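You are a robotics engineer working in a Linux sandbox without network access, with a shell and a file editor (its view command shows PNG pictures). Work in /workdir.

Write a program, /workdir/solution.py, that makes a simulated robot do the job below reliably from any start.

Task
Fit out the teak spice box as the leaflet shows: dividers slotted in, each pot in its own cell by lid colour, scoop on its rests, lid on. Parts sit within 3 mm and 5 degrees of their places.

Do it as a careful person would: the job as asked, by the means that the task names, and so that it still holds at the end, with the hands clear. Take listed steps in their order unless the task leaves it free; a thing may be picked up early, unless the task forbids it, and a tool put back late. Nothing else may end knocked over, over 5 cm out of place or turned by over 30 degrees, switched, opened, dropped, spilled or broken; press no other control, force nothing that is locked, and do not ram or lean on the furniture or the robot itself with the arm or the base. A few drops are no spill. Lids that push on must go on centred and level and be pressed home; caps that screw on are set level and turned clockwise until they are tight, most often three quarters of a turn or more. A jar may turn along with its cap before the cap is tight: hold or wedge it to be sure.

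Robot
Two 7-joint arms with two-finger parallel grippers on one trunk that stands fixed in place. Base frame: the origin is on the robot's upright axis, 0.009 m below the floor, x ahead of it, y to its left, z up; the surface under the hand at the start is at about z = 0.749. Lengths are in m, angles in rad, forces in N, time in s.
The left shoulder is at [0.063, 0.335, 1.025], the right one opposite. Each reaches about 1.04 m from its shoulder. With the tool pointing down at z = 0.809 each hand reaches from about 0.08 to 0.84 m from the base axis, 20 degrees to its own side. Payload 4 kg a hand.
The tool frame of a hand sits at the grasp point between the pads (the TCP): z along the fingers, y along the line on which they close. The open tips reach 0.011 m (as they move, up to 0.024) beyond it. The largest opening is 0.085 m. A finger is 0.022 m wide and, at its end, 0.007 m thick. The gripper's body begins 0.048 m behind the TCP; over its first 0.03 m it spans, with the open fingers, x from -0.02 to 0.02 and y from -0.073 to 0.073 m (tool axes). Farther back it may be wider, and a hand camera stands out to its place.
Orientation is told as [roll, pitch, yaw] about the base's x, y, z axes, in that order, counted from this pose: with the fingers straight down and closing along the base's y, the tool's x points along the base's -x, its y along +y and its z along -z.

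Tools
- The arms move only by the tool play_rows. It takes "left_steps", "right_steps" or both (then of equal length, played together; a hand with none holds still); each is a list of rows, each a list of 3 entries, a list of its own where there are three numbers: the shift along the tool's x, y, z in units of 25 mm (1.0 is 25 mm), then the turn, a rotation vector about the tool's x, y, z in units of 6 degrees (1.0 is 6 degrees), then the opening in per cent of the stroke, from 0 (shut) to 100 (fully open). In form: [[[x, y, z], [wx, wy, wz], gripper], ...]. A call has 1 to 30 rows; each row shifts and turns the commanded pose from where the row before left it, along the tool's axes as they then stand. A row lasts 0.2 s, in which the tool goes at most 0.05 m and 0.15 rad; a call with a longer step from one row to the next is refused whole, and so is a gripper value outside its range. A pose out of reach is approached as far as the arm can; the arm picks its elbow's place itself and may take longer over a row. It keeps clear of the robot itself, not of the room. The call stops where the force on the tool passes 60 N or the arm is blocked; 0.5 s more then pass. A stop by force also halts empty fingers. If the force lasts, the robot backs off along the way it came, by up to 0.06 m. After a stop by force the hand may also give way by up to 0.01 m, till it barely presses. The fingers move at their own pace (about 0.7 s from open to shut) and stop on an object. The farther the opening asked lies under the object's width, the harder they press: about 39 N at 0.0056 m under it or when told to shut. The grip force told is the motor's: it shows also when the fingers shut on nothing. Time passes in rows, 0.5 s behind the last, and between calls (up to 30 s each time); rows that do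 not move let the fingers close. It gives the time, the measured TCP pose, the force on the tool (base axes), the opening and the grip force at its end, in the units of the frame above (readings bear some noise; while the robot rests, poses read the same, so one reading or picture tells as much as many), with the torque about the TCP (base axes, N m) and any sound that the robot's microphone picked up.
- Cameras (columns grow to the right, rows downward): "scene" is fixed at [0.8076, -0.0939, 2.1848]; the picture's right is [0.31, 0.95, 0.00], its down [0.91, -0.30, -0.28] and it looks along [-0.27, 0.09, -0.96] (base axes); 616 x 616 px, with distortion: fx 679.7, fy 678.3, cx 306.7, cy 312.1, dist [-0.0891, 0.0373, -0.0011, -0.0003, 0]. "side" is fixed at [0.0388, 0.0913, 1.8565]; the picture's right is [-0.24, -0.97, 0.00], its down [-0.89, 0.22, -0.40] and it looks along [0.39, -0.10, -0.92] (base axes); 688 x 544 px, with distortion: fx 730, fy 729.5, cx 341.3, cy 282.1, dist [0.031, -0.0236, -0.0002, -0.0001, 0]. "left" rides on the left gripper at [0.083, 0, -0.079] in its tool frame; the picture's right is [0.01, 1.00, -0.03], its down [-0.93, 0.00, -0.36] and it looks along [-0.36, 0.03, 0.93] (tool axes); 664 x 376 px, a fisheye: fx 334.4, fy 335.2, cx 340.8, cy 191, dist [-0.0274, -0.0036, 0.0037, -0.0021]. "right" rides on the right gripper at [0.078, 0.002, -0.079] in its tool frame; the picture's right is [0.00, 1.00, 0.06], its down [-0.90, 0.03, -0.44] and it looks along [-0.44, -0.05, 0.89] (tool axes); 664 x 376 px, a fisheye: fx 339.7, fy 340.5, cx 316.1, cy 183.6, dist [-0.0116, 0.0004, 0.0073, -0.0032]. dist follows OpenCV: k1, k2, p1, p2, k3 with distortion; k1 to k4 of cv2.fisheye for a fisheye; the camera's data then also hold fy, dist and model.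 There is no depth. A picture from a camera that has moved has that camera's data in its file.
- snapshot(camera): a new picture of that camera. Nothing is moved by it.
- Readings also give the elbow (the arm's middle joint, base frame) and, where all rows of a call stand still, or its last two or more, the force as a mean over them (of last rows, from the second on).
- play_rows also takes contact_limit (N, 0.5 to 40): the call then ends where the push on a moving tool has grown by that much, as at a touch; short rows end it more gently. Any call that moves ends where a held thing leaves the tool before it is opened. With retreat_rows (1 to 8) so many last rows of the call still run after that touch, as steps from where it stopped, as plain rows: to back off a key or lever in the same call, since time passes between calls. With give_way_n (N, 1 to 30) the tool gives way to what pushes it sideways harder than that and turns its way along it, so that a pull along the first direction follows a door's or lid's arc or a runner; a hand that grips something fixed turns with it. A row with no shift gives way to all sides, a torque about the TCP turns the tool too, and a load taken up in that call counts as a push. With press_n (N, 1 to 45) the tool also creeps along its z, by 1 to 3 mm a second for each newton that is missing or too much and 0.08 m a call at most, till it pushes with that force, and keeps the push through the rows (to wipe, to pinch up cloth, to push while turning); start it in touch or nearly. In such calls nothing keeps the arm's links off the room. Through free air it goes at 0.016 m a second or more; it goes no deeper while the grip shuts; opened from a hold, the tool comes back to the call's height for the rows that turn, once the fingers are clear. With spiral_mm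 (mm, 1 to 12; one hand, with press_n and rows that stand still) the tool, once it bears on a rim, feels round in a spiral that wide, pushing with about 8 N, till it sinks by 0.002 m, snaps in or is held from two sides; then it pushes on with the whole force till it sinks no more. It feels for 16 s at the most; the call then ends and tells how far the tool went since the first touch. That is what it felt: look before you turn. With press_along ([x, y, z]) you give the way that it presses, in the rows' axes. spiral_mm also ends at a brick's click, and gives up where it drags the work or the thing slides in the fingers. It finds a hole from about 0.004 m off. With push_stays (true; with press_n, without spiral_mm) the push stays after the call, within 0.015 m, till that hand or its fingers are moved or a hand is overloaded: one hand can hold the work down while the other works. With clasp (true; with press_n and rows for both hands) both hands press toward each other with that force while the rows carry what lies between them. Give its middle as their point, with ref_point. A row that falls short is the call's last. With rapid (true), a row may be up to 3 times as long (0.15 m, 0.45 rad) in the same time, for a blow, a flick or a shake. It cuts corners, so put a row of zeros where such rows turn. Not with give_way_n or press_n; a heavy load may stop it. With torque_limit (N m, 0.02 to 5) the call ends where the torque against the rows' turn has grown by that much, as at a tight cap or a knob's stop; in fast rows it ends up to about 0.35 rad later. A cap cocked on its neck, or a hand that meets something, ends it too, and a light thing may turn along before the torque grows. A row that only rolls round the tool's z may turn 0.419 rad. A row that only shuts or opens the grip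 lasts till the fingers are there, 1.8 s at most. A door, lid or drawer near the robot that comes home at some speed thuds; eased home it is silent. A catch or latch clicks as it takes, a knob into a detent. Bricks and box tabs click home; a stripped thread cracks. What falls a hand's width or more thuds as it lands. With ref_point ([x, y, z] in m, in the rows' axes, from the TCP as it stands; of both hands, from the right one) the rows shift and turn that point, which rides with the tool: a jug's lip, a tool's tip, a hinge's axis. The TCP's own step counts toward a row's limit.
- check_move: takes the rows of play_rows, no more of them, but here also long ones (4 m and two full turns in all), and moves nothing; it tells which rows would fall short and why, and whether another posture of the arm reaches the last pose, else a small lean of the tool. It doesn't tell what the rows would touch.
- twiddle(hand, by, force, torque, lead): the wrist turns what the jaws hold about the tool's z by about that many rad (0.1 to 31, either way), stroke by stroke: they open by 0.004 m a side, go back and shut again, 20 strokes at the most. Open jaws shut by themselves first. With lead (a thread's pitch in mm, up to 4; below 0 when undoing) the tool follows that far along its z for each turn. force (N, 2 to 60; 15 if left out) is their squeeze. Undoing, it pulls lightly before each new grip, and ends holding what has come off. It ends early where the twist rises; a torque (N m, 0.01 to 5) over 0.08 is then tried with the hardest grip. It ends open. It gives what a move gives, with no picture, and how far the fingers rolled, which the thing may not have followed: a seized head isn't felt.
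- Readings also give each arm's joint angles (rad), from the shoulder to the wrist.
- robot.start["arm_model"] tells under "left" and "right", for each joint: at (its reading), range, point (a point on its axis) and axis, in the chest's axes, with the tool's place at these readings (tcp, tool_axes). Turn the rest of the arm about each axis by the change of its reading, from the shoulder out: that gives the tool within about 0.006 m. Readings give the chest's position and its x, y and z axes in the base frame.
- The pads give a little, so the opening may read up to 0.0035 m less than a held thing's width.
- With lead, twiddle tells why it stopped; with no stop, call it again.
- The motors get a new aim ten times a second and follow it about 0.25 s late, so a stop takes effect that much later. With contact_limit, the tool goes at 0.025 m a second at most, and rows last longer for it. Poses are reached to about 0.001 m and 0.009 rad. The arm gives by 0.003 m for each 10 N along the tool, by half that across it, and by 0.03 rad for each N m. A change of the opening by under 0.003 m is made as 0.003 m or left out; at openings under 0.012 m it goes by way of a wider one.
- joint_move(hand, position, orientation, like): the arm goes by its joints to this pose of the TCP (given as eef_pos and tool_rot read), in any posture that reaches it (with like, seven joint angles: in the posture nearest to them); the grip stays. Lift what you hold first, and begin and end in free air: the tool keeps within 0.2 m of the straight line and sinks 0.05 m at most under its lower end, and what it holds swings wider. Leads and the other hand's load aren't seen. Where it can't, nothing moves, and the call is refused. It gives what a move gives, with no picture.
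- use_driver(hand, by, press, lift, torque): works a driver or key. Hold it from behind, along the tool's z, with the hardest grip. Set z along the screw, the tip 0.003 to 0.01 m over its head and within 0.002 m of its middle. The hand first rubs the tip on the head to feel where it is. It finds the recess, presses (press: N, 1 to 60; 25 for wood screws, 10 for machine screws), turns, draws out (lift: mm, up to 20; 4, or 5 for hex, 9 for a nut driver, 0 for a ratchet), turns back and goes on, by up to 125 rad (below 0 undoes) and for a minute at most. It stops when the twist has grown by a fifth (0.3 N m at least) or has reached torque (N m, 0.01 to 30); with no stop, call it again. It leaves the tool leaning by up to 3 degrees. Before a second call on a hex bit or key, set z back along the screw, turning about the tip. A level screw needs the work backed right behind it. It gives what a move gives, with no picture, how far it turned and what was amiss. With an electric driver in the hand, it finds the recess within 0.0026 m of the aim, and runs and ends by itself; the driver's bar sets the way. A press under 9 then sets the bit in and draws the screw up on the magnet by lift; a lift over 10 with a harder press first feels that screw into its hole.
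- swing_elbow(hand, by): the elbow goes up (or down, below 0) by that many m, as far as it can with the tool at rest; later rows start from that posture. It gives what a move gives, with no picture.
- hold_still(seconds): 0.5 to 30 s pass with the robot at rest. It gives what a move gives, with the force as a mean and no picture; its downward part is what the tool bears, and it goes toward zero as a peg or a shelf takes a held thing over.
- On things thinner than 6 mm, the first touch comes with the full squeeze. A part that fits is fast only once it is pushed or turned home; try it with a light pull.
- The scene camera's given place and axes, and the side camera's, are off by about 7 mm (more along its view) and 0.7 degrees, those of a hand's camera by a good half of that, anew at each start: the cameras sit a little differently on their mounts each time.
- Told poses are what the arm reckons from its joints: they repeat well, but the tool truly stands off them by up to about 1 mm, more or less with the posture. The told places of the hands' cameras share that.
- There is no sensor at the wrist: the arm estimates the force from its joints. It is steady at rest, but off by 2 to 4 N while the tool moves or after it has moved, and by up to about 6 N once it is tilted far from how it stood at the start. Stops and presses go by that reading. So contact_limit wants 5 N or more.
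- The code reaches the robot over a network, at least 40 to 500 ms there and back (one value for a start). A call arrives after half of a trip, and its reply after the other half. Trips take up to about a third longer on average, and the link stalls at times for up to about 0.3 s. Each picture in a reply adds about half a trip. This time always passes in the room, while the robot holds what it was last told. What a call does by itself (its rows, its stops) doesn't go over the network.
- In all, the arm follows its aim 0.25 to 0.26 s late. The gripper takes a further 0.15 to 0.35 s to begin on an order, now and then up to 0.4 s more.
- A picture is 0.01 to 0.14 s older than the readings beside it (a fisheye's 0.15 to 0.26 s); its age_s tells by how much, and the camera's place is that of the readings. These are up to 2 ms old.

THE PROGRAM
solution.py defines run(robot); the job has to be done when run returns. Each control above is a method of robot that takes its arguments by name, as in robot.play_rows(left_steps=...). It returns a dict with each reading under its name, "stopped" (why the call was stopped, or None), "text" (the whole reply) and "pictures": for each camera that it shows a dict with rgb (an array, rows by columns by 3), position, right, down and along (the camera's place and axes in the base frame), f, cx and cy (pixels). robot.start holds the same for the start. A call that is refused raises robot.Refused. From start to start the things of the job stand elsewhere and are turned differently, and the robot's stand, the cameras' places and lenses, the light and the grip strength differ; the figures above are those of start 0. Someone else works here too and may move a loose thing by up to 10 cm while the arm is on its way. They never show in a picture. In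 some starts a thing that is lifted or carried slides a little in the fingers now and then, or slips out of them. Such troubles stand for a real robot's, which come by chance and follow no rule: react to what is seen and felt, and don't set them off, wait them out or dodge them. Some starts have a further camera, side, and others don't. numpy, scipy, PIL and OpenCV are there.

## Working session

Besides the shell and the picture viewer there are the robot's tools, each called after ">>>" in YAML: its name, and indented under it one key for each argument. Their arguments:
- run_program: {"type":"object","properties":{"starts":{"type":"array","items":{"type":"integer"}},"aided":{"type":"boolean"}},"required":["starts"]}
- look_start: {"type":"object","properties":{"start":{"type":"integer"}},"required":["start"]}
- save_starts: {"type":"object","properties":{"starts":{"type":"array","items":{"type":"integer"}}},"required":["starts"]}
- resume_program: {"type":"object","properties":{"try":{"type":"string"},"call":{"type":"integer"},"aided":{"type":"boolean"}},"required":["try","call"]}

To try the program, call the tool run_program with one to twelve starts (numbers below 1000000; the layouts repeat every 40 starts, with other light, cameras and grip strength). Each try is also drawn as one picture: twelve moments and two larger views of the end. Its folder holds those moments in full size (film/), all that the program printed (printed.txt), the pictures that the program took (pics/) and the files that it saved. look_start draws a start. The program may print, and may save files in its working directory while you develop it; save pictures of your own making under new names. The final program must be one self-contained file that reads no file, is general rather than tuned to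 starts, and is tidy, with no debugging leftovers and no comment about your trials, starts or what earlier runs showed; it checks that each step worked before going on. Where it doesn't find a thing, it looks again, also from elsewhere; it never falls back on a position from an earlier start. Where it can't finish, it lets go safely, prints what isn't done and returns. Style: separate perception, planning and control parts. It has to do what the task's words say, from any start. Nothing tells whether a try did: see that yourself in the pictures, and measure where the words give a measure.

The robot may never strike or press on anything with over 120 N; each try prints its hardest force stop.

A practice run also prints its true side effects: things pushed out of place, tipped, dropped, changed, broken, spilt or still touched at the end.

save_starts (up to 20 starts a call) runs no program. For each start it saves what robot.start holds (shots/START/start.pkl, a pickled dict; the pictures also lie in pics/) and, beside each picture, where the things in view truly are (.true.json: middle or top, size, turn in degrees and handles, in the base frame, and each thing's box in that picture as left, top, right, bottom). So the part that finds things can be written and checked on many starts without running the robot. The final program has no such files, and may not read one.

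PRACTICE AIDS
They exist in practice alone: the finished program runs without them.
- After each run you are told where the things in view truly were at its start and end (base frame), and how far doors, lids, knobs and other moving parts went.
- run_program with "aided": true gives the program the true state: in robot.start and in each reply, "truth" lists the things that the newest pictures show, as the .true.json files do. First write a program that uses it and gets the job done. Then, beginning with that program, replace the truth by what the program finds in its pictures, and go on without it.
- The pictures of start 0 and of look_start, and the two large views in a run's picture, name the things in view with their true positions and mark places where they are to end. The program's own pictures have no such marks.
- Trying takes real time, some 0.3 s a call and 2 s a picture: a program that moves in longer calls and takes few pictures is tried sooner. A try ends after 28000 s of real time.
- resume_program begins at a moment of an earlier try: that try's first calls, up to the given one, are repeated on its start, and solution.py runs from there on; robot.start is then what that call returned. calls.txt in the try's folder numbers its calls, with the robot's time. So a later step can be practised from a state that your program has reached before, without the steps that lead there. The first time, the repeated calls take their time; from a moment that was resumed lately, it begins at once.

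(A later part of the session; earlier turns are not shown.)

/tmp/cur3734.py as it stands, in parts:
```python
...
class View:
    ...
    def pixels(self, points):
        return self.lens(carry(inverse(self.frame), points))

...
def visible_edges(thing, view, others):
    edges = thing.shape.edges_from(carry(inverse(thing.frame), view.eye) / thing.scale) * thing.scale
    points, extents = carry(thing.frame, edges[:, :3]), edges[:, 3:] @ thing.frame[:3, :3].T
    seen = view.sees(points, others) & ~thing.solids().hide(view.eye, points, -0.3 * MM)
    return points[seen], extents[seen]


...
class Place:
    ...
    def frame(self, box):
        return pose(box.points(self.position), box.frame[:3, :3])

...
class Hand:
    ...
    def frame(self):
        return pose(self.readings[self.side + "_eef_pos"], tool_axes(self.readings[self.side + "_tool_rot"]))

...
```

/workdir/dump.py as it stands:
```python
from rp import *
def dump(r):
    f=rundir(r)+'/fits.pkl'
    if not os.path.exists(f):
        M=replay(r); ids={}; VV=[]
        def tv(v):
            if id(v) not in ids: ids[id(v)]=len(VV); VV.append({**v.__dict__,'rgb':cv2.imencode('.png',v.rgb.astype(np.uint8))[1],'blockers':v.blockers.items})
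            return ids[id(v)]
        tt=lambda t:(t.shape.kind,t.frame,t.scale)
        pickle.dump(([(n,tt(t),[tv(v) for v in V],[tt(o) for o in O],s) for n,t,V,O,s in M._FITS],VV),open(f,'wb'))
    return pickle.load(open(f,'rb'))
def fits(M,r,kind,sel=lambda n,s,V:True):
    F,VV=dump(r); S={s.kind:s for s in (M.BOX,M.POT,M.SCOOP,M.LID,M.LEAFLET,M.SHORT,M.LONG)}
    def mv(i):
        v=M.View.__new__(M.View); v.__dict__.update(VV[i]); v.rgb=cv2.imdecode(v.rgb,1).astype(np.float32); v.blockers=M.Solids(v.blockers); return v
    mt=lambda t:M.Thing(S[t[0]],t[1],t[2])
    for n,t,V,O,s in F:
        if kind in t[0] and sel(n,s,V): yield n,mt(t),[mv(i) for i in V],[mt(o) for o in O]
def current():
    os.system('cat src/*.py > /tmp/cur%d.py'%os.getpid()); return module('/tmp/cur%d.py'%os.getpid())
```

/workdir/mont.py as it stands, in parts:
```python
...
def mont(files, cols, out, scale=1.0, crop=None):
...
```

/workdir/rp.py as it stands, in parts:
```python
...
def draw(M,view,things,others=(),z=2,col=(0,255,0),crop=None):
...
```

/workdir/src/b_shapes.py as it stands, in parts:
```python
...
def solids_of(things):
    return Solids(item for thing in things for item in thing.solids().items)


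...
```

```bash
cd /workdir && cut -c1-190 runs/010_start1/notes.txt | sed -n 1,140p
```

```text
[28 90s] calibrate [672.24 -76.22 750.24] -1.13 0.9964 box sup 0.68 0.67/178 0.62/136 0.63/173 0.65/141 0.67/185 0.67/147 0.66/157 0.70/164 0.68/123 0.66/183 0.68/133 0.67/173 {'left': array
[28 90s] leaflet True leaflet sup 0.86 0.85/33 0.83/43 0.70/25 0.73/14 0.80/17 0.71/9 0.77/33 0.78/35 0.67/9 0.81/17 0.63/7 0.73/31
[30 100s] leaflet True leaflet sup 0.85 0.85/56
[30 100s] colours blue red black yellow orange purple white green grey teal pink brown 15
[38 119s] track  True box sup 0.69 0.67/41 0.70/152 0.67/121 0.62/51 moved [-0.49  0.73 -0.07  0.    0.01 -0.02]
[38 119s] add lid sup 0.71 0.71/138 0.71/152 0.61/92 0.73/138 [ 663.85 -402.23  804.54] lean 0.0 yaw 0.7 None
[38 119s] add short divider sup 0.83 0.78/54 0.77/36 0.76/53 0.85/50 [ 440.43 -418.71  775.06] lean 0.4 yaw 1.4 None
[38 119s] add short divider sup 0.80 0.75/54 0.78/47 0.75/53 0.80/53 [ 477.31 -417.92  774.46] lean 0.7 yaw 1.3 None
[38 119s] add short divider sup 0.79 0.71/53 0.79/34 0.77/74 0.77/53 [ 514.33 -417.    774.31] lean 0.4 yaw 1.4 None
[51 152s] track  True box sup 0.64 0.62/50 0.62/171 0.62/154 0.64/61 moved [ 0.97 -0.95 -0.02 -0.01 -0.   -0.  ]
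[51 152s] add pot sup 0.78 0.75/85 0.76/86 0.77/86 0.78/88 [615.64 295.72 790.27] lean 0.6 yaw -0.0 [223.27 183.62  27.57]
[51 152s] add pot sup 0.77 0.69/85 0.85/84 0.50/22 0.78/84 [698.77 263.19 791.41] lean 0.6 yaw -0.0 [135.57 125.37 119.92]
[51 152s] add pot sup 0.71 0.67/64 0.73/84 0.70/85 0.68/85 [624.48 204.48 790.23] lean 0.5 yaw -0.0 [112.17  72.6   41.17]
[51 152s] add pot sup 0.71 0.66/83 0.72/85 0.73/85 0.65/86 [610.17 122.26 790.84] lean 0.9 yaw -0.0 [227.13 212.3  199.67]
[51 152s] add pot sup 0.71 0.64/63 0.80/85 0.65/85 0.64/68 [695.21 107.46 790.  ] lean 1.3 yaw -0.0 [106.24  59.98 125.78]
[51 152s] add pot sup 0.70 0.67/87 0.71/86 0.00/0 0.68/58 [700.51 373.81 791.36] lean 0.4 yaw -0.0 [173.53  52.52  33.8 ]
[51 152s] add pot sup 0.70 0.63/59 0.71/85 0.00/0 0.71/85 [785.04 201.07 792.67] lean 0.8 yaw -0.0 [204.93 119.44 125.77]
[51 152s] add pot sup 0.70 0.00/0 0.70/85 0.00/0 0.69/85 [792.09 129.98 792.25] lean 0.6 yaw 0.0 [ 39.79 116.88 122.23]
[51 152s] add pot sup 0.67 0.63/79 0.69/85 0.64/85 0.67/78 [615.65 376.44 790.42] lean 0.8 yaw -0.1 [57.05 50.69 47.17]
[51 152s] add pot sup 0.67 0.64/85 0.66/85 0.00/0 0.66/66 [772.36 347.07 791.38] lean 0.4 yaw 0.0 [209.21 105.25  21.61]
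[51 152s] add pot sup 0.67 0.63/85 0.69/87 0.56/42 0.68/85 [716.26 188.07 792.02] lean 0.7 yaw -0.0 [ 48.81  79.06 150.61]
[51 152s] colours yellow grey brown white purple red pink teal black orange blue green 20
[51 152s] add pot sup 0.64 0.60/86 0.64/84 0.00/0 0.65/85 [789.24 271.43 791.66] lean 0.7 yaw -0.0 [ 49.95 101.41  51.07]
[51 152s] add long divider sup 0.80 0.77/66 0.78/63 0.79/76 0.77/66 [510.09 239.9  773.93] lean 0.6 yaw 0.3 None
[51 152s] add long divider sup 0.80 0.80/66 0.80/66 0.74/66 0.77/66 [472.73 239.58 773.6 ] lean 0.5 yaw 0.3 None
[51 152s] add scoop sup 0.53 0.43/29 0.57/29 0.49/29 0.46/29 [557.09 238.18 773.15] lean 0.2 yaw 1.5 None
[51 152s] ===== right short divider
[54 164s] track  True short divider sup 0.76 0.76/53 moved [ 0.69 -0.09 -0.74  0.15 -0.17  0.09]
[54 164s] take right cost 0.28 = 0.27+0.01 gaps 9.0 6.0 yaw -269 -181 tilt 1 0 hold [ 0.   -0.   37.37]
[58 177s]   width 5.3 of 5.3 err [0.02 0.05 0.45 0.11 0.24 0.34]
[64 188s]    fit box sup 0.70 0.66/105 0.72/115 moved [-1.03  0.18  0.63 -0.03 -0.    0.01]
[64 188s]    fit short divider sup 0.81 0.75/26 0.80/47 moved [-0.14 -0.26  0.33 -0.54 -0.26  0.29]
[69 197s]    fit box sup 0.69 0.62/53 0.70/122 moved [ 0.1  -0.06 -0.07 -0.02 -0.01  0.02]
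[69 197s]    fit short divider sup 0.75 0.63/16 0.76/19 moved [-0.03  0.1  -0.54  0.23 -0.32 -0.07]
[69 197s]   inserted [ 0.53  0.31 -0.14 -0.13 -0.3  -0.01] force [-0.8, -0.2, 3.9] width 5.3
[74 204s] track  True short divider sup 0.82 0.78/32 0.79/32 moved [-0.54 -0.54 -1.01 -0.57  0.06  0.08]
[74 204s]   RESULT right short divider [ 0.19 -0.32 -1.15 -0.7  -0.23  0.08]
[74 204s] ===== middle short divider
[77 212s] track  True short divider sup 0.74 0.74/53 moved [ 0.44  0.06 -0.38 -0.12  0.43  0.13]
[77 212s] take right cost 0.45 = 0.33+0.04 gaps 9.0 6.0 yaw -269 -181 tilt 10 10 hold [-0.    3.2  38.39]
[81 224s]   width 5.3 of 5.3 err [-0.2   0.48  0.66 -0.02  0.04  0.38]
[87 235s]    fit box sup 0.59 0.60/99 0.57/135 moved [-0.28 -0.05 -0.08  0.04  0.01  0.02]
[87 235s]    fit short divider sup 0.76 0.69/25 0.75/45 moved [-0.14 -0.07  0.36 -0.09 -0.46  0.55]
[92 244s]    fit box sup 0.63 0.60/77 0.63/122 moved [-0.02 -0.01  0.12  0.02  0.01 -0.04]
[92 244s]    fit short divider sup 0.75 0.57/16 0.80/21 moved [-0.53 -0.31 -0.65 -0.68 -0.13 -0.07]
[92 244s]   inserted [-0.01  0.35 -0.47 -0.33 -0.41  0.02] force [-0.7, 0.3, 1.5] width 5.3
[97 251s] track  True short divider sup 0.83 0.79/32 0.79/32 moved [-0.31  0.42 -1.14  0.01  0.17 -0.05]
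[97 251s]   RESULT middle short divider [-0.04  0.54 -1.59 -0.32 -0.24 -0.03]
[97 251s] ===== left short divider
[100 259s] track  True short divider sup 0.74 0.74/53 moved [ 0.37  0.3  -0.01 -0.1   0.17  0.11]
[100 259s] take right cost 1.76 = 1.22+0.04 gaps 4.0 6.0 yaw -269 -181 tilt 10 10 hold [ 0.    3.2  43.37]
[104 272s]   width 5.3 of 5.3 err [-0.09 -0.1   0.47 -0.19  0.05  0.17]
[110 283s]    fit box sup 0.62 0.60/93 0.62/119 moved [ 0.25 -0.29  0.04  0.03 -0.02  0.07]
[110 283s]    fit short divider sup 0.80 0.74/26 0.78/45 moved [ 0.21  0.04  0.24  0.35 -0.3   0.33]
[115 292s]    fit box sup 0.64 0.58/69 0.66/93 moved [-0.28 -0.13  0.19 -0.01 -0.01 -0.01]
[115 292s]    fit short divider sup 0.82 0.69/16 0.81/21 moved [-0.53 -0.11 -0.46 -0.08 -0.25  0.01]
[115 292s]   inserted [ 0.12  0.41 -0.45  0.02 -0.32 -0.08] force [-0.2, -0.7, 1.2] width 5.3
[120 299s] track  True short divider sup 0.85 0.83/36 0.81/32 moved [-0.17  0.25 -1.72  0.09  0.14  0.02]
[120 299s]   RESULT left short divider [ 0.2   0.67 -2.15  0.11 -0.18 -0.06]
[120 299s] ===== back long divider
[127 327s] track  True long divider sup 0.78 0.78/66 moved [ 0.09 -0.97  0.66 -0.06  0.2  -0.04]
[127 327s] take right cost 2.57 = 0.12+0.25 gaps 9.0 6.0 yaw -90 -91 tilt 20 20 hold [ -0.   -24.23  38.64]
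[133 346s]   width 5.3 of 5.3 err [-0.24 -0.32  0.13  0.28  0.23 -0.01]
[146 372s]    fit box sup 0.68 0.64/84 0.69/112 moved [ 0.17  0.09 -0.44 -0.02 -0.01  0.01]
[146 372s]    fit long divider sup 0.74 0.76/24 0.69/50 moved [-0.4  -0.23 -0.05  0.23  0.3   0.17]
[151 381s]    fit box sup 0.64 0.54/48 0.67/109 moved [ 0.09 -0.06  0.28 -0.02  0.01 -0.02]
[151 381s]    fit long divider sup 0.80 0.75/15 0.74/20 moved [-0.16 -0.57 -0.38  0.06  0.57 -0.12]
[151 381s]   inserted [ 0.43 -0.9  -0.79  0.24  0.54  0.03] force [0.8, 0.1, 3.7] width 5.3
[156 388s] track  True long divider sup 0.88 0.87/33 0.82/38 moved [ 0.22 -0.03  0.9  -0.07 -0.18 -0.01]
[156 388s]   RESULT back long divider [ 0.27 -0.76  0.21  0.18  0.36  0.02]
[156 388s] ===== front long divider
[164 414s] track  True long divider sup 0.78 0.78/66 moved [-0.04 -0.37 -0.13  0.02 -0.01 -0.06]
[164 414s] take left cost 2.04 = 0.36+0.44 gaps 9.0 6.0 yaw -270 -271 tilt 20 20 hold [ -0.   -14.63  38.64]
[170 433s]   width 5.3 of 5.3 err [0.05 0.45 0.18 0.02 0.35 0.38]
[176 444s]    fit box sup 0.69 0.68/87 0.69/124 moved [ 0.84  1.33 -0.72  0.02 -0.02  0.01]
[176 444s]    fit long divider sup 0.82 0.83/28 0.78/53 moved [-0.87  0.9   0.08  0.01  0.73  0.3 ]
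[181 453s]    fit box sup 0.67 0.62/73 0.69/122 moved [ 0.11  0.02  0.17  0.01 -0.02 -0.02]
[181 453s]    fit long divider sup 0.86 0.78/16 0.81/22 moved [ 0.23  0.26 -0.07 -0.1  -0.07  0.26]
[181 453s]   inserted [ 0.47  1.13  0.02 -0.02 -0.14  0.04] force [0.0, -0.1, 2.6] width 5.3
[186 460s] track  True long divider sup 0.90 0.86/32 0.85/25 moved [-0.08  0.14 -2.35 -0.06  0.45 -0.03]
[186 460s]   RESULT front long divider [ 0.47  1.26 -2.34 -0.08  0.31  0.01]
[186 460s] ===== blue pot
[191 488s] track blue True pot sup 0.65 0.65/79 moved [-0.21 -1.12 -0.34 -0.63  0.27  0.01]
[191 488s] take left cost 1.78 = 0.24+0.24 gaps 9.0 6.0 yaw -195 -211 tilt 40 40 hold [-10.36   2.78  69.35]
[195 499s]   width 40.4 of 40.1 err [-0.64  0.13 -0.04  0.29  0.17  0.37]
[201 510s]    fit box sup 0.81 0.59/23 0.82/256 moved [-0.88 -2.27 -0.03 -0.04  0.03  0.07]
[201 510s]    fit pot sup 0.62 0.62/50 0.59/52 moved [-0.18 -0.   -2.12 -0.49 -1.53  0.14]
[204 513s]    fit box sup 0.81 0.55/23 0.83/262 moved [ 0.3   0.68  0.17 -0.03  0.03  0.09]
[204 513s]    fit pot sup 0.65 0.61/50 0.67/50 moved [ 0.27  0.21  0.45  0.14 -0.13  0.08]
[207 524s]   inserted [ 1.17 -0.51  0.9   0.05 -0.08  0.  ] force [1.4, 0.5, 1.1] width 40.4
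[212 529s] track blue True pot sup 0.64 0.67/72 0.57/60 moved [-0.33  0.19 -4.19  0.02  0.06 16.19]
[212 529s] PRINT blue pot: it does not sit in its place
[222 556s] track  True box sup 0.65 0.65/143 0.62/107 0.59/152 0.69/121 moved [-0.42  0.82  0.22 -0.   -0.   -0.14]
[222 556s] track  True short divider sup 0.79 0.80/29 0.68/28 0.69/29 0.76/29 moved [-0.57  0.37 -0.32 -0.68  0.11 -0.2 ]
[222 556s] track  True short divider sup 0.80 0.72/30 0.76/30 0.75/28 0.74/29 moved [ 0.84  0.64 -0.52  0.59 -0.   -0.23]
[222 556s] track  True short divider sup 0.76 0.69/29 0.71/15 0.67/29 0.72/29 moved [-0.51  0.62  0.52  0.27  0.09 -0.24]
[222 556s] track blue True pot sup 0.76 0.76/86 0.74/82 0.70/82 0.74/83 moved [ 0.2  -1.16  3.25  0.   -0.01  0.14]
[222 556s] track  True long divider sup 0.79 0.82/52 0.71/40 0.79/52 0.69/49 moved [-0.13 -0.36  3.46  0.12  0.5   0.  ]
[222 556s] track  True long divider sup 0.84 0.79/53 0.76/51 0.82/53 0.83/52 moved [ 0.17  0.47  1.08 -0.13 -0.81 -0.  ]
[222 556s]   RESULT blue pot [ 1.14 -1.43 -0.04  0.07 -0.04  0.  ]
[222 556s] ===== red pot
[225 566s] track red True pot sup 0.66 0.66/78 moved [-0.17 -0.04  1.38  0.25  0.26  0.01]
[225 566s] take left cost 1.04 = 0.17+0.13 gaps 9.0 6.0 yaw -165 -211 tilt 30 30 hold [-8.06 -2.16 70.48]
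[229 577s]   width 40.0 of 40.1 err [ 0.37  0.03  0.77  0.38 -0.1  -0.04]
[235 589s]    fit box sup 0.79 0.56/68 0.84/251 moved [ 0.76  0.7   0.57 -0.03  0.02  0.08]
[235 589s]    fit pot sup 0.65 0.62/41 0.63/62 moved [-0.11 -0.24 -0.82  0.54 -0.73  0.28]
[238 599s]   inserted [-0.6  -0.48  1.56 -0.12 -0.19  0.  ] force [0.8, 0.8, 0.9] width 40.0
[243 605s] track red True pot sup 0.61 0.64/67 0.56/63 moved [-0.43  1.04 -5.7   0.14  0.24 45.71]
[243 605s] PRINT red pot: it does not sit in its place
[253 631s] track  True box sup 0.65 0.66/149 0.62/105 0.63/151 0.64/149 moved [-0.62 -0.91 -0.61 -0.   -0.01 -0.06]
[253 631s] track  True short divider sup 0.81 0.78/29 0.74/28 0.79/28 0.71/30 moved [ 0.09 -0.76 -0.32 -0.97  0.08 -0.03]
[253 631s] track  True short divider sup 0.77 0.80/30 0.66/29 0.68/30 0.74/29 moved [-0.32 -0.28  0.93  0.44  0.04  0.13]
[253 631s] track  True short divider sup 0.77 0.76/28 0.68/28 0.74/30 0.69/30 moved [-0.01 -0.74  1.36  0.14  0.07  0.11]
[253 631s] track purple True pot sup 0.71 0.67/86 0.70/85 0.72/87 0.66/64 moved [-1.49 -1.11  0.7  -1.13  0.61  0.04]
[253 631s] track red True pot sup 0.69 0.70/86 0.69/88 0.67/81 0.64/82 moved [ 0.36 -0.3   2.94  0.   -0.02  0.06]
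[253 631s] track blue True pot sup 0.75 0.75/84 0.76/84 0.69/80 0.74/83 moved [-0.01 -0.35 -0.77  0.04 -0.01 -0.02]
[253 631s] track  True long divider sup 0.82 0.82/51 0.72/48 0.77/53 0.82/48 moved [-0.1  -0.26 -0.51  0.   -0.07 -0.02]
[253 631s] track  True long divider sup 0.85 0.85/47 0.78/46 0.85/46 0.75/45 moved [-0.11  1.04 -0.88  0.02  0.16 -0.02]
[253 631s]   RESULT red pot [-0.42  0.11 -1.17  0.09 -0.05  0.  ]
[253 631s] ===== black pot
[256 642s] track black True pot sup 0.63 0.63/79 moved [0.03 0.64 1.98 0.55 0.62 0.06]
[256 642s] take left cost 1.06 = 0.14+0.59 gaps 9.0 6.0 yaw -150 -211 tilt 20 20 hold [-4.94 -2.85 70.89]
[260 652s]   width 40.0 of 40.1 err [ 0.12  0.18  0.3   0.09  0.05 -0.36]
[266 663s]    fit box sup 0.80 0.74/142 0.83/231 moved [ 0.48  0.98 -0.1  -0.04  0.02  0.06]
[266 663s]    fit pot sup 0.60 0.61/64 0.55/58 moved [-3.85  1.5   0.28  2.19  4.16 -0.07]
[269 666s]    fit box sup 0.79 0.72/148 0.82/231 moved [ 0.14  0.1   0.01 -0.03  0.01 -0.01]
[269 666s]    fit pot sup 0.58 0.61/57 0.53/58 moved [-0.05  0.4  -0.29  0.33  0.22  0.05]
[272 675s] STOP stopped in row 8 (left hand): the force on the tool changed by as much as was asked; the commanded pose now lies on the row's line, as far along as th [('left', [-0.5, 0.8, -
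[275 677s]    fit box sup 0.80 0.74/144 0.83/232 moved [-0.05 -0.07 -0.01 -0.02  0.01  0.03]
[275 677s]    fit pot sup 0.57 0.62/58 0.50/60 moved [ 0.02  0.66 -0.41  0.27 -0.2   0.11]
[278 686s] STOP stopped in row 8 (left hand): the force on the tool changed by as much as was asked; the commanded pose now lies on the row's line, as far along as th [('left', [-0.3, 1.0, -
[281 688s]    fit box sup 0.80 0.73/143 0.83/232 moved [ 0.06  0.01  0.01 -0.01  0.01 -0.  ]
[281 688s]    fit pot sup 0.60 0.63/57 0.54/59 moved [ 0.16 -0.25  0.1   0.02  0.09 -0.01]
[284 697s] STOP stopped in row 8 (left hand): the force on the tool changed by as much as was asked; the commanded pose now lies on the row's line, as far along as th [('left', [0.4, 1.0, 0.
[287 699s]    fit box sup 0.80 0.73/148 0.83/231 moved [-0.21 -0.25  0.06 -0.02  0.   -0.03]
[287 699s]    fit pot sup 0.60 0.64/55 0.53/59 moved [-0.72 -0.41  0.41 -0.19  0.55 -0.14]
[293 712s]    fit box sup 0.79 0.72/148 0.83/229 moved [ 0.34  0.26 -0.02 -0.01 -0.   -0.  ]
[293 712s]    fit pot sup 0.61 0.62/55 0.56/58 moved [-0.26  0.02 -0.23 -0.16  0.14 -0.06]
[296 715s]    fit box sup 0.78 0.71/149 0.82/231 moved [-0.31 -0.05 -0.18 -0.01  0.01  0.02]
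[296 715s]    fit pot sup 0.60 0.63/55 0.54/59 moved [-0.26 -0.1   0.22  0.11  0.23 -0.01]
```

View /workdir/runs/010_start2/film.png

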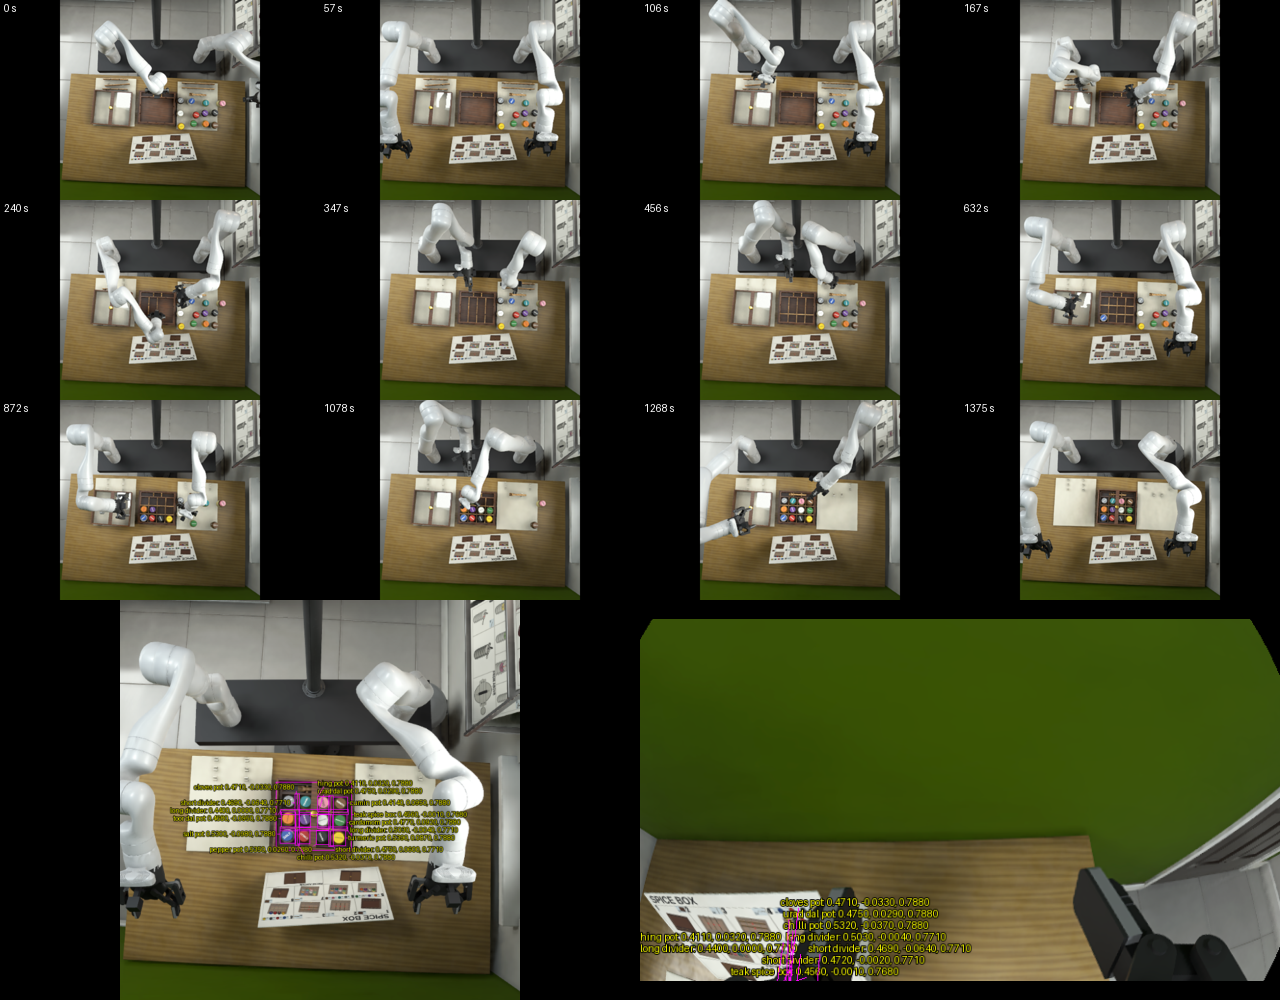

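```bash
cd /workdir && cat > t9.py <<'E'
from dump import *
M=current()
ims=[]
for n,t,V,O in fits(M,'010/1','pot',lambda n,s,V:n in (266,243)):
    for v in V:
        a=draw(M,v,[t],O,4,crop=(400,480)); c=v.pixels(t.middle)
        P,E=M.visible_edges(t,v,M.solids_of(O)); px=v.pixels(P)*4; c=(px.min(0)+px.max(0))/2
        b=cv2.getRectSubPix(cv2.resize(v.rgb[...,::-1].astype(np.uint8),None,fx=4,fy=4,interpolation=cv2.INTER_CUBIC),(400,480),tuple(map(float,np.round(c))))
        ims+=[a,b]
mont(ims,4,'v/a.png')
E
python t9.py
```

```text
(no output)
```

View /workdir/v/a.png

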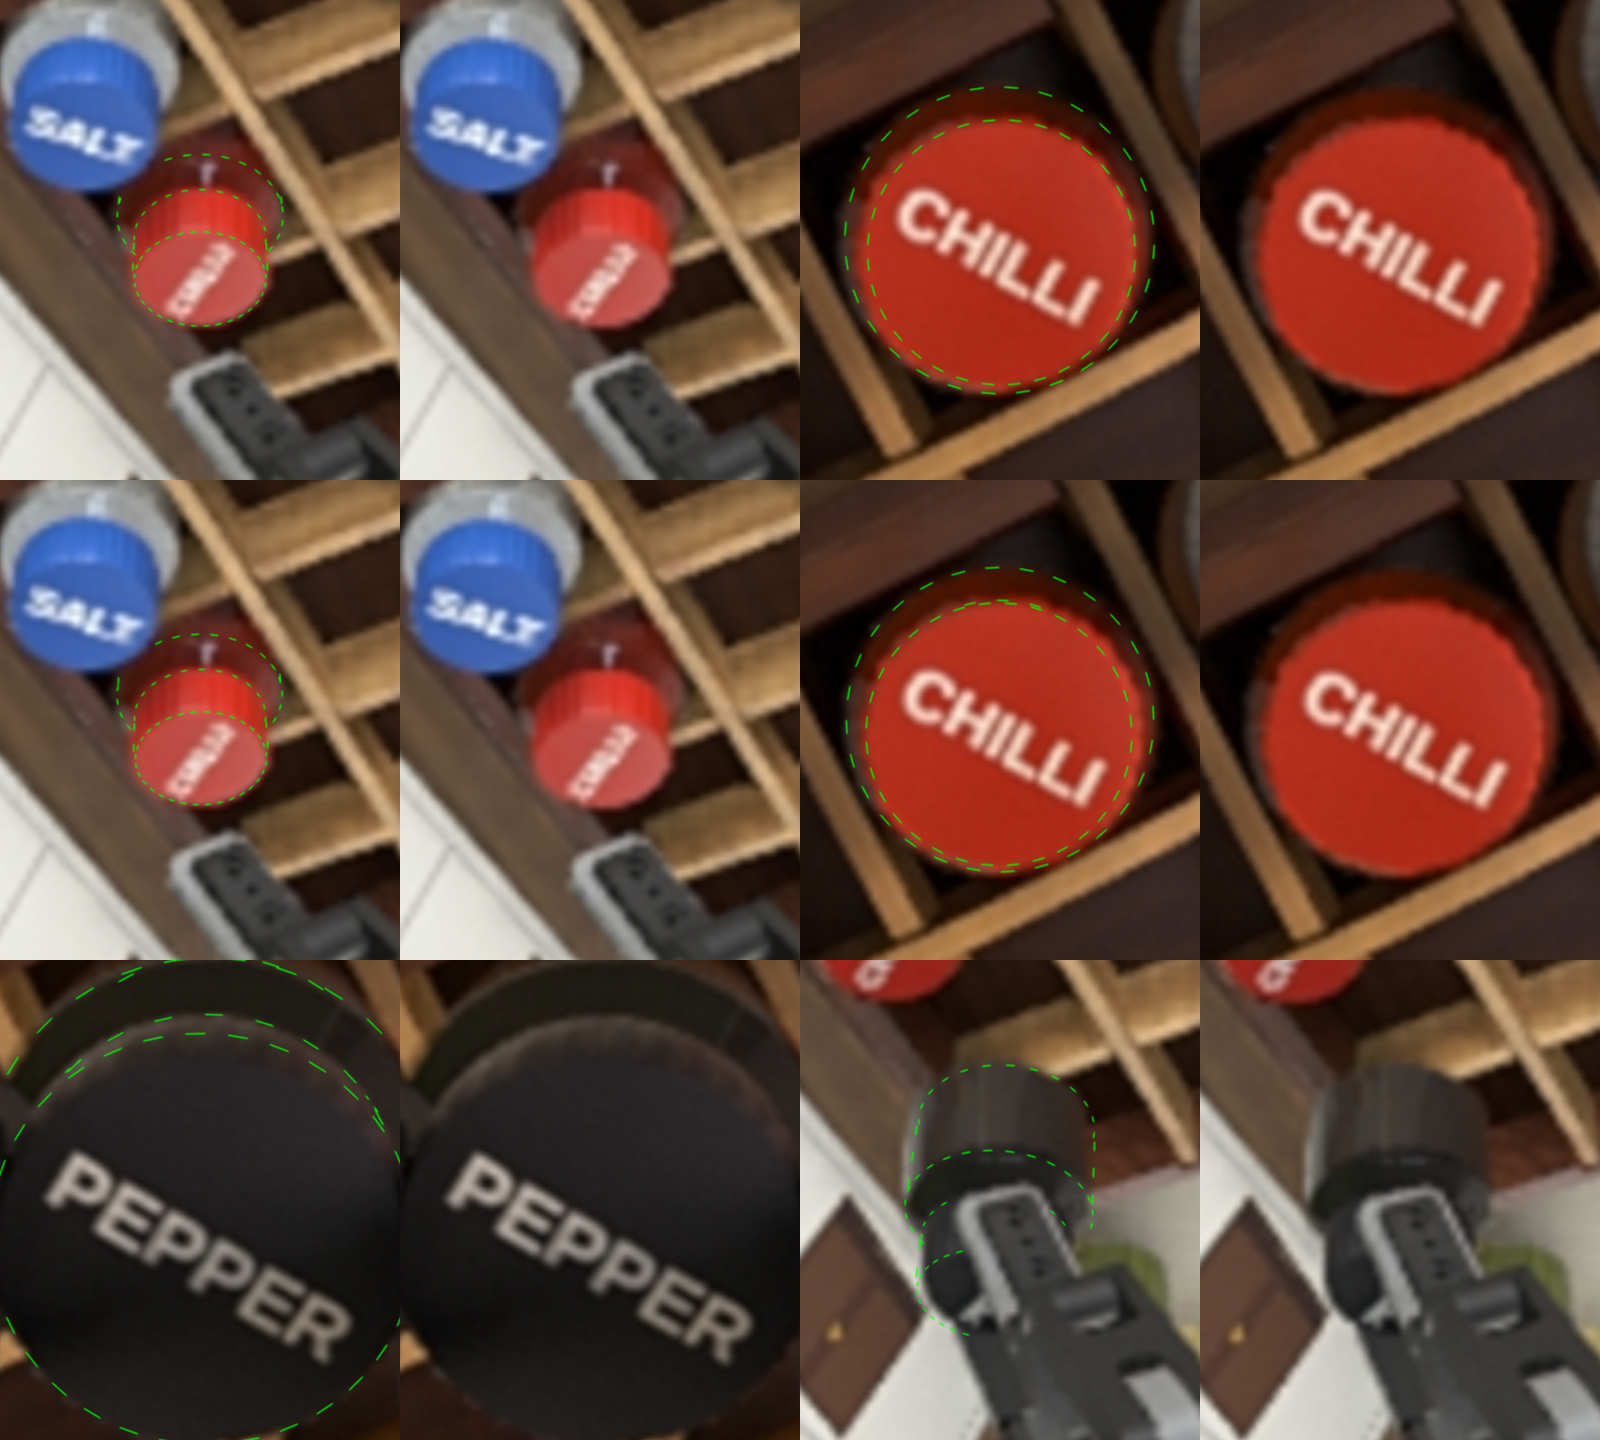

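```bash
cd /workdir && cat refine.py | head -50; cat > t9.py <<'E'
from dump import *
M=current()
ims=[]
for r in ('010/2','010/26'):
  k=0;last=0
  for n,t,V,O in fits(M,r,'pot',lambda n,s,V:len(V)==2):
    if n-last<15 or t.frame[2,3]<0.79: continue
    last=n;k+=1
    if k%3!=1: continue
    v=V[1]; z=7;c=v.pixels(t.middle)*z
    b=cv2.getRectSubPix(cv2.resize(v.rgb[...,::-1].astype(np.uint8),None,fx=z,fy=z,interpolation=cv2.INTER_CUBIC),(440,560),tuple(map(float,np.round(c))))
    ims+=[b]
mont(ims,4,'v/a.png')
E
python t9.py
```

```text
from dump import *
np.set_printoptions(precision=2,suppress=True,linewidth=170)
def refine(M,runs,kind,bases,minsup=.55,sel=None):
    MM=1e-3; names=list(bases)+['bias']; H=np.eye(len(names))*.1; g=np.zeros(len(names)); cnt=0; sup=[]; hit={k:[] for k in bases}
    for r in runs:
        for n,t,V,O in fits(M,r,kind,sel or (lambda n,s,V:s>minsup and len(V)>1)):
            plays=[M.Play([t],1,1)]+[M.Play([v],.4,.07) for v in V]
            m=M.fit([t],V,plays,O,reach=5); m=M.Match([t],V,plays,O,4); K=[]; sup.append(m.support(t))
            for tr in m.traces:
                P=M.carry(M.inverse(t.frame),tr.points)/t.scale/MM; T=M.unit(tr.extents@t.frame[:3,:3]); pull=tr.slopes[:,:3]*t.scale
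                c=tr.view.pixels(tr.points); nn=M.unit(tr.view.pixels(tr.points+tr.extents)-c)[:,::-1]*[1,-1]
                a,b=[tr.view.colours(c+nn*e).sum(-1)+10 for e in(2,-2)]
                K.append(np.c_[np.array([(pull*f(P,T)).sum(1) for f in bases.values()]).T,(a-b)/(a+b)])
                for k,f in bases.items(): hit[k]+=list(m._agreement(tr,m.change,.8).max(1)[M.length(f(P,T))>0])
            if not K: continue
            K=np.vstack(K); ag=m._agreement(m,m.change,1.5); w=ag.max(1)/m.blur**4/.25; res=m.offsets[np.arange(len(ag)),ag.argmax(1)]; J=m.slopes
            A=np.linalg.inv((J.T*w)@J+np.eye(J.shape[1])); B=(K.T*w)@J
            H+=(K.T*w)@K-B@A@B.T; g+=(K.T*w)@res-B@A@((J.T*w)@res); cnt+=1
    C=np.linalg.inv(H); x=C@g
    print(kind,cnt,'sup',np.percentile(sup,[0,10,50]),' '.join(f'{k} {v:+.2f}({np.mean(hit.get(k,[0])):.2f})' for k,v,s in zip(names,x,np.sqrt(np.diag(C)))))
at=lambda v,x:(np.abs(v-x)<.05)[:,None]
rad=lambda P:P*[1,1,0]/np.hypot(P[:,0],P[:,1])[:,None]
X,Y,Z=np.eye(3)
def potbases(M):
    E=M.POT.edges[:,:3]*1e3; b={}
    for r,z in sorted({(round(float(np.hypot(*e[:2])),2),round(float(e[2]),2)) for e in E}):
        b[f'r{r}@{z}']=lambda P,T,z=z:rad(P)*at(P[:,2],z)*at(T[:,2],0); b[f'z{z}']=lambda P,T,z=z:Z*at(P[:,2],z)*at(T[:,2],0)
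    for B in M.POT.barrels: b[f'barrel{B[1]}']=lambda P,T,r=B[1]:rad(P)*at(np.hypot(P[:,0],P[:,1]),r)*at(T[:,2],1)
    b.pop(f'z{M.POT_HEIGHT}'); return b
def planes(sh):
    b={}; E=sh.edges*1e3
    for ax in range(3):
        for v in sorted({round(float(abs(e[ax]) if ax<2 else e[ax]),2) for e in E if e[3+ax]==0}):
            b[f'{"xyz"[ax]}{v}']=lambda P,T,ax=ax,v=v:np.eye(3)[ax]*(np.sign(P[:,ax:ax+1]) if ax<2 else 1)*at(np.abs(P[:,ax]),v)*at(T[:,ax],0)
    return b
if __name__=='__main__':
    runs=sys.argv[2:]
    for r in runs: dump(r)
    M=current()
    for k in sys.argv[1].split(','):
        if k=='pot': b=potbases(M)
        else:
            b=planes(getattr(M,k.upper())); b.pop(max((q for q in b if q[0]=='z' and q!='z45.2'),key=lambda q:float(q[1:])))
        refine(M,runs,k,b,.5 if k in('pot','box') else .68)
```

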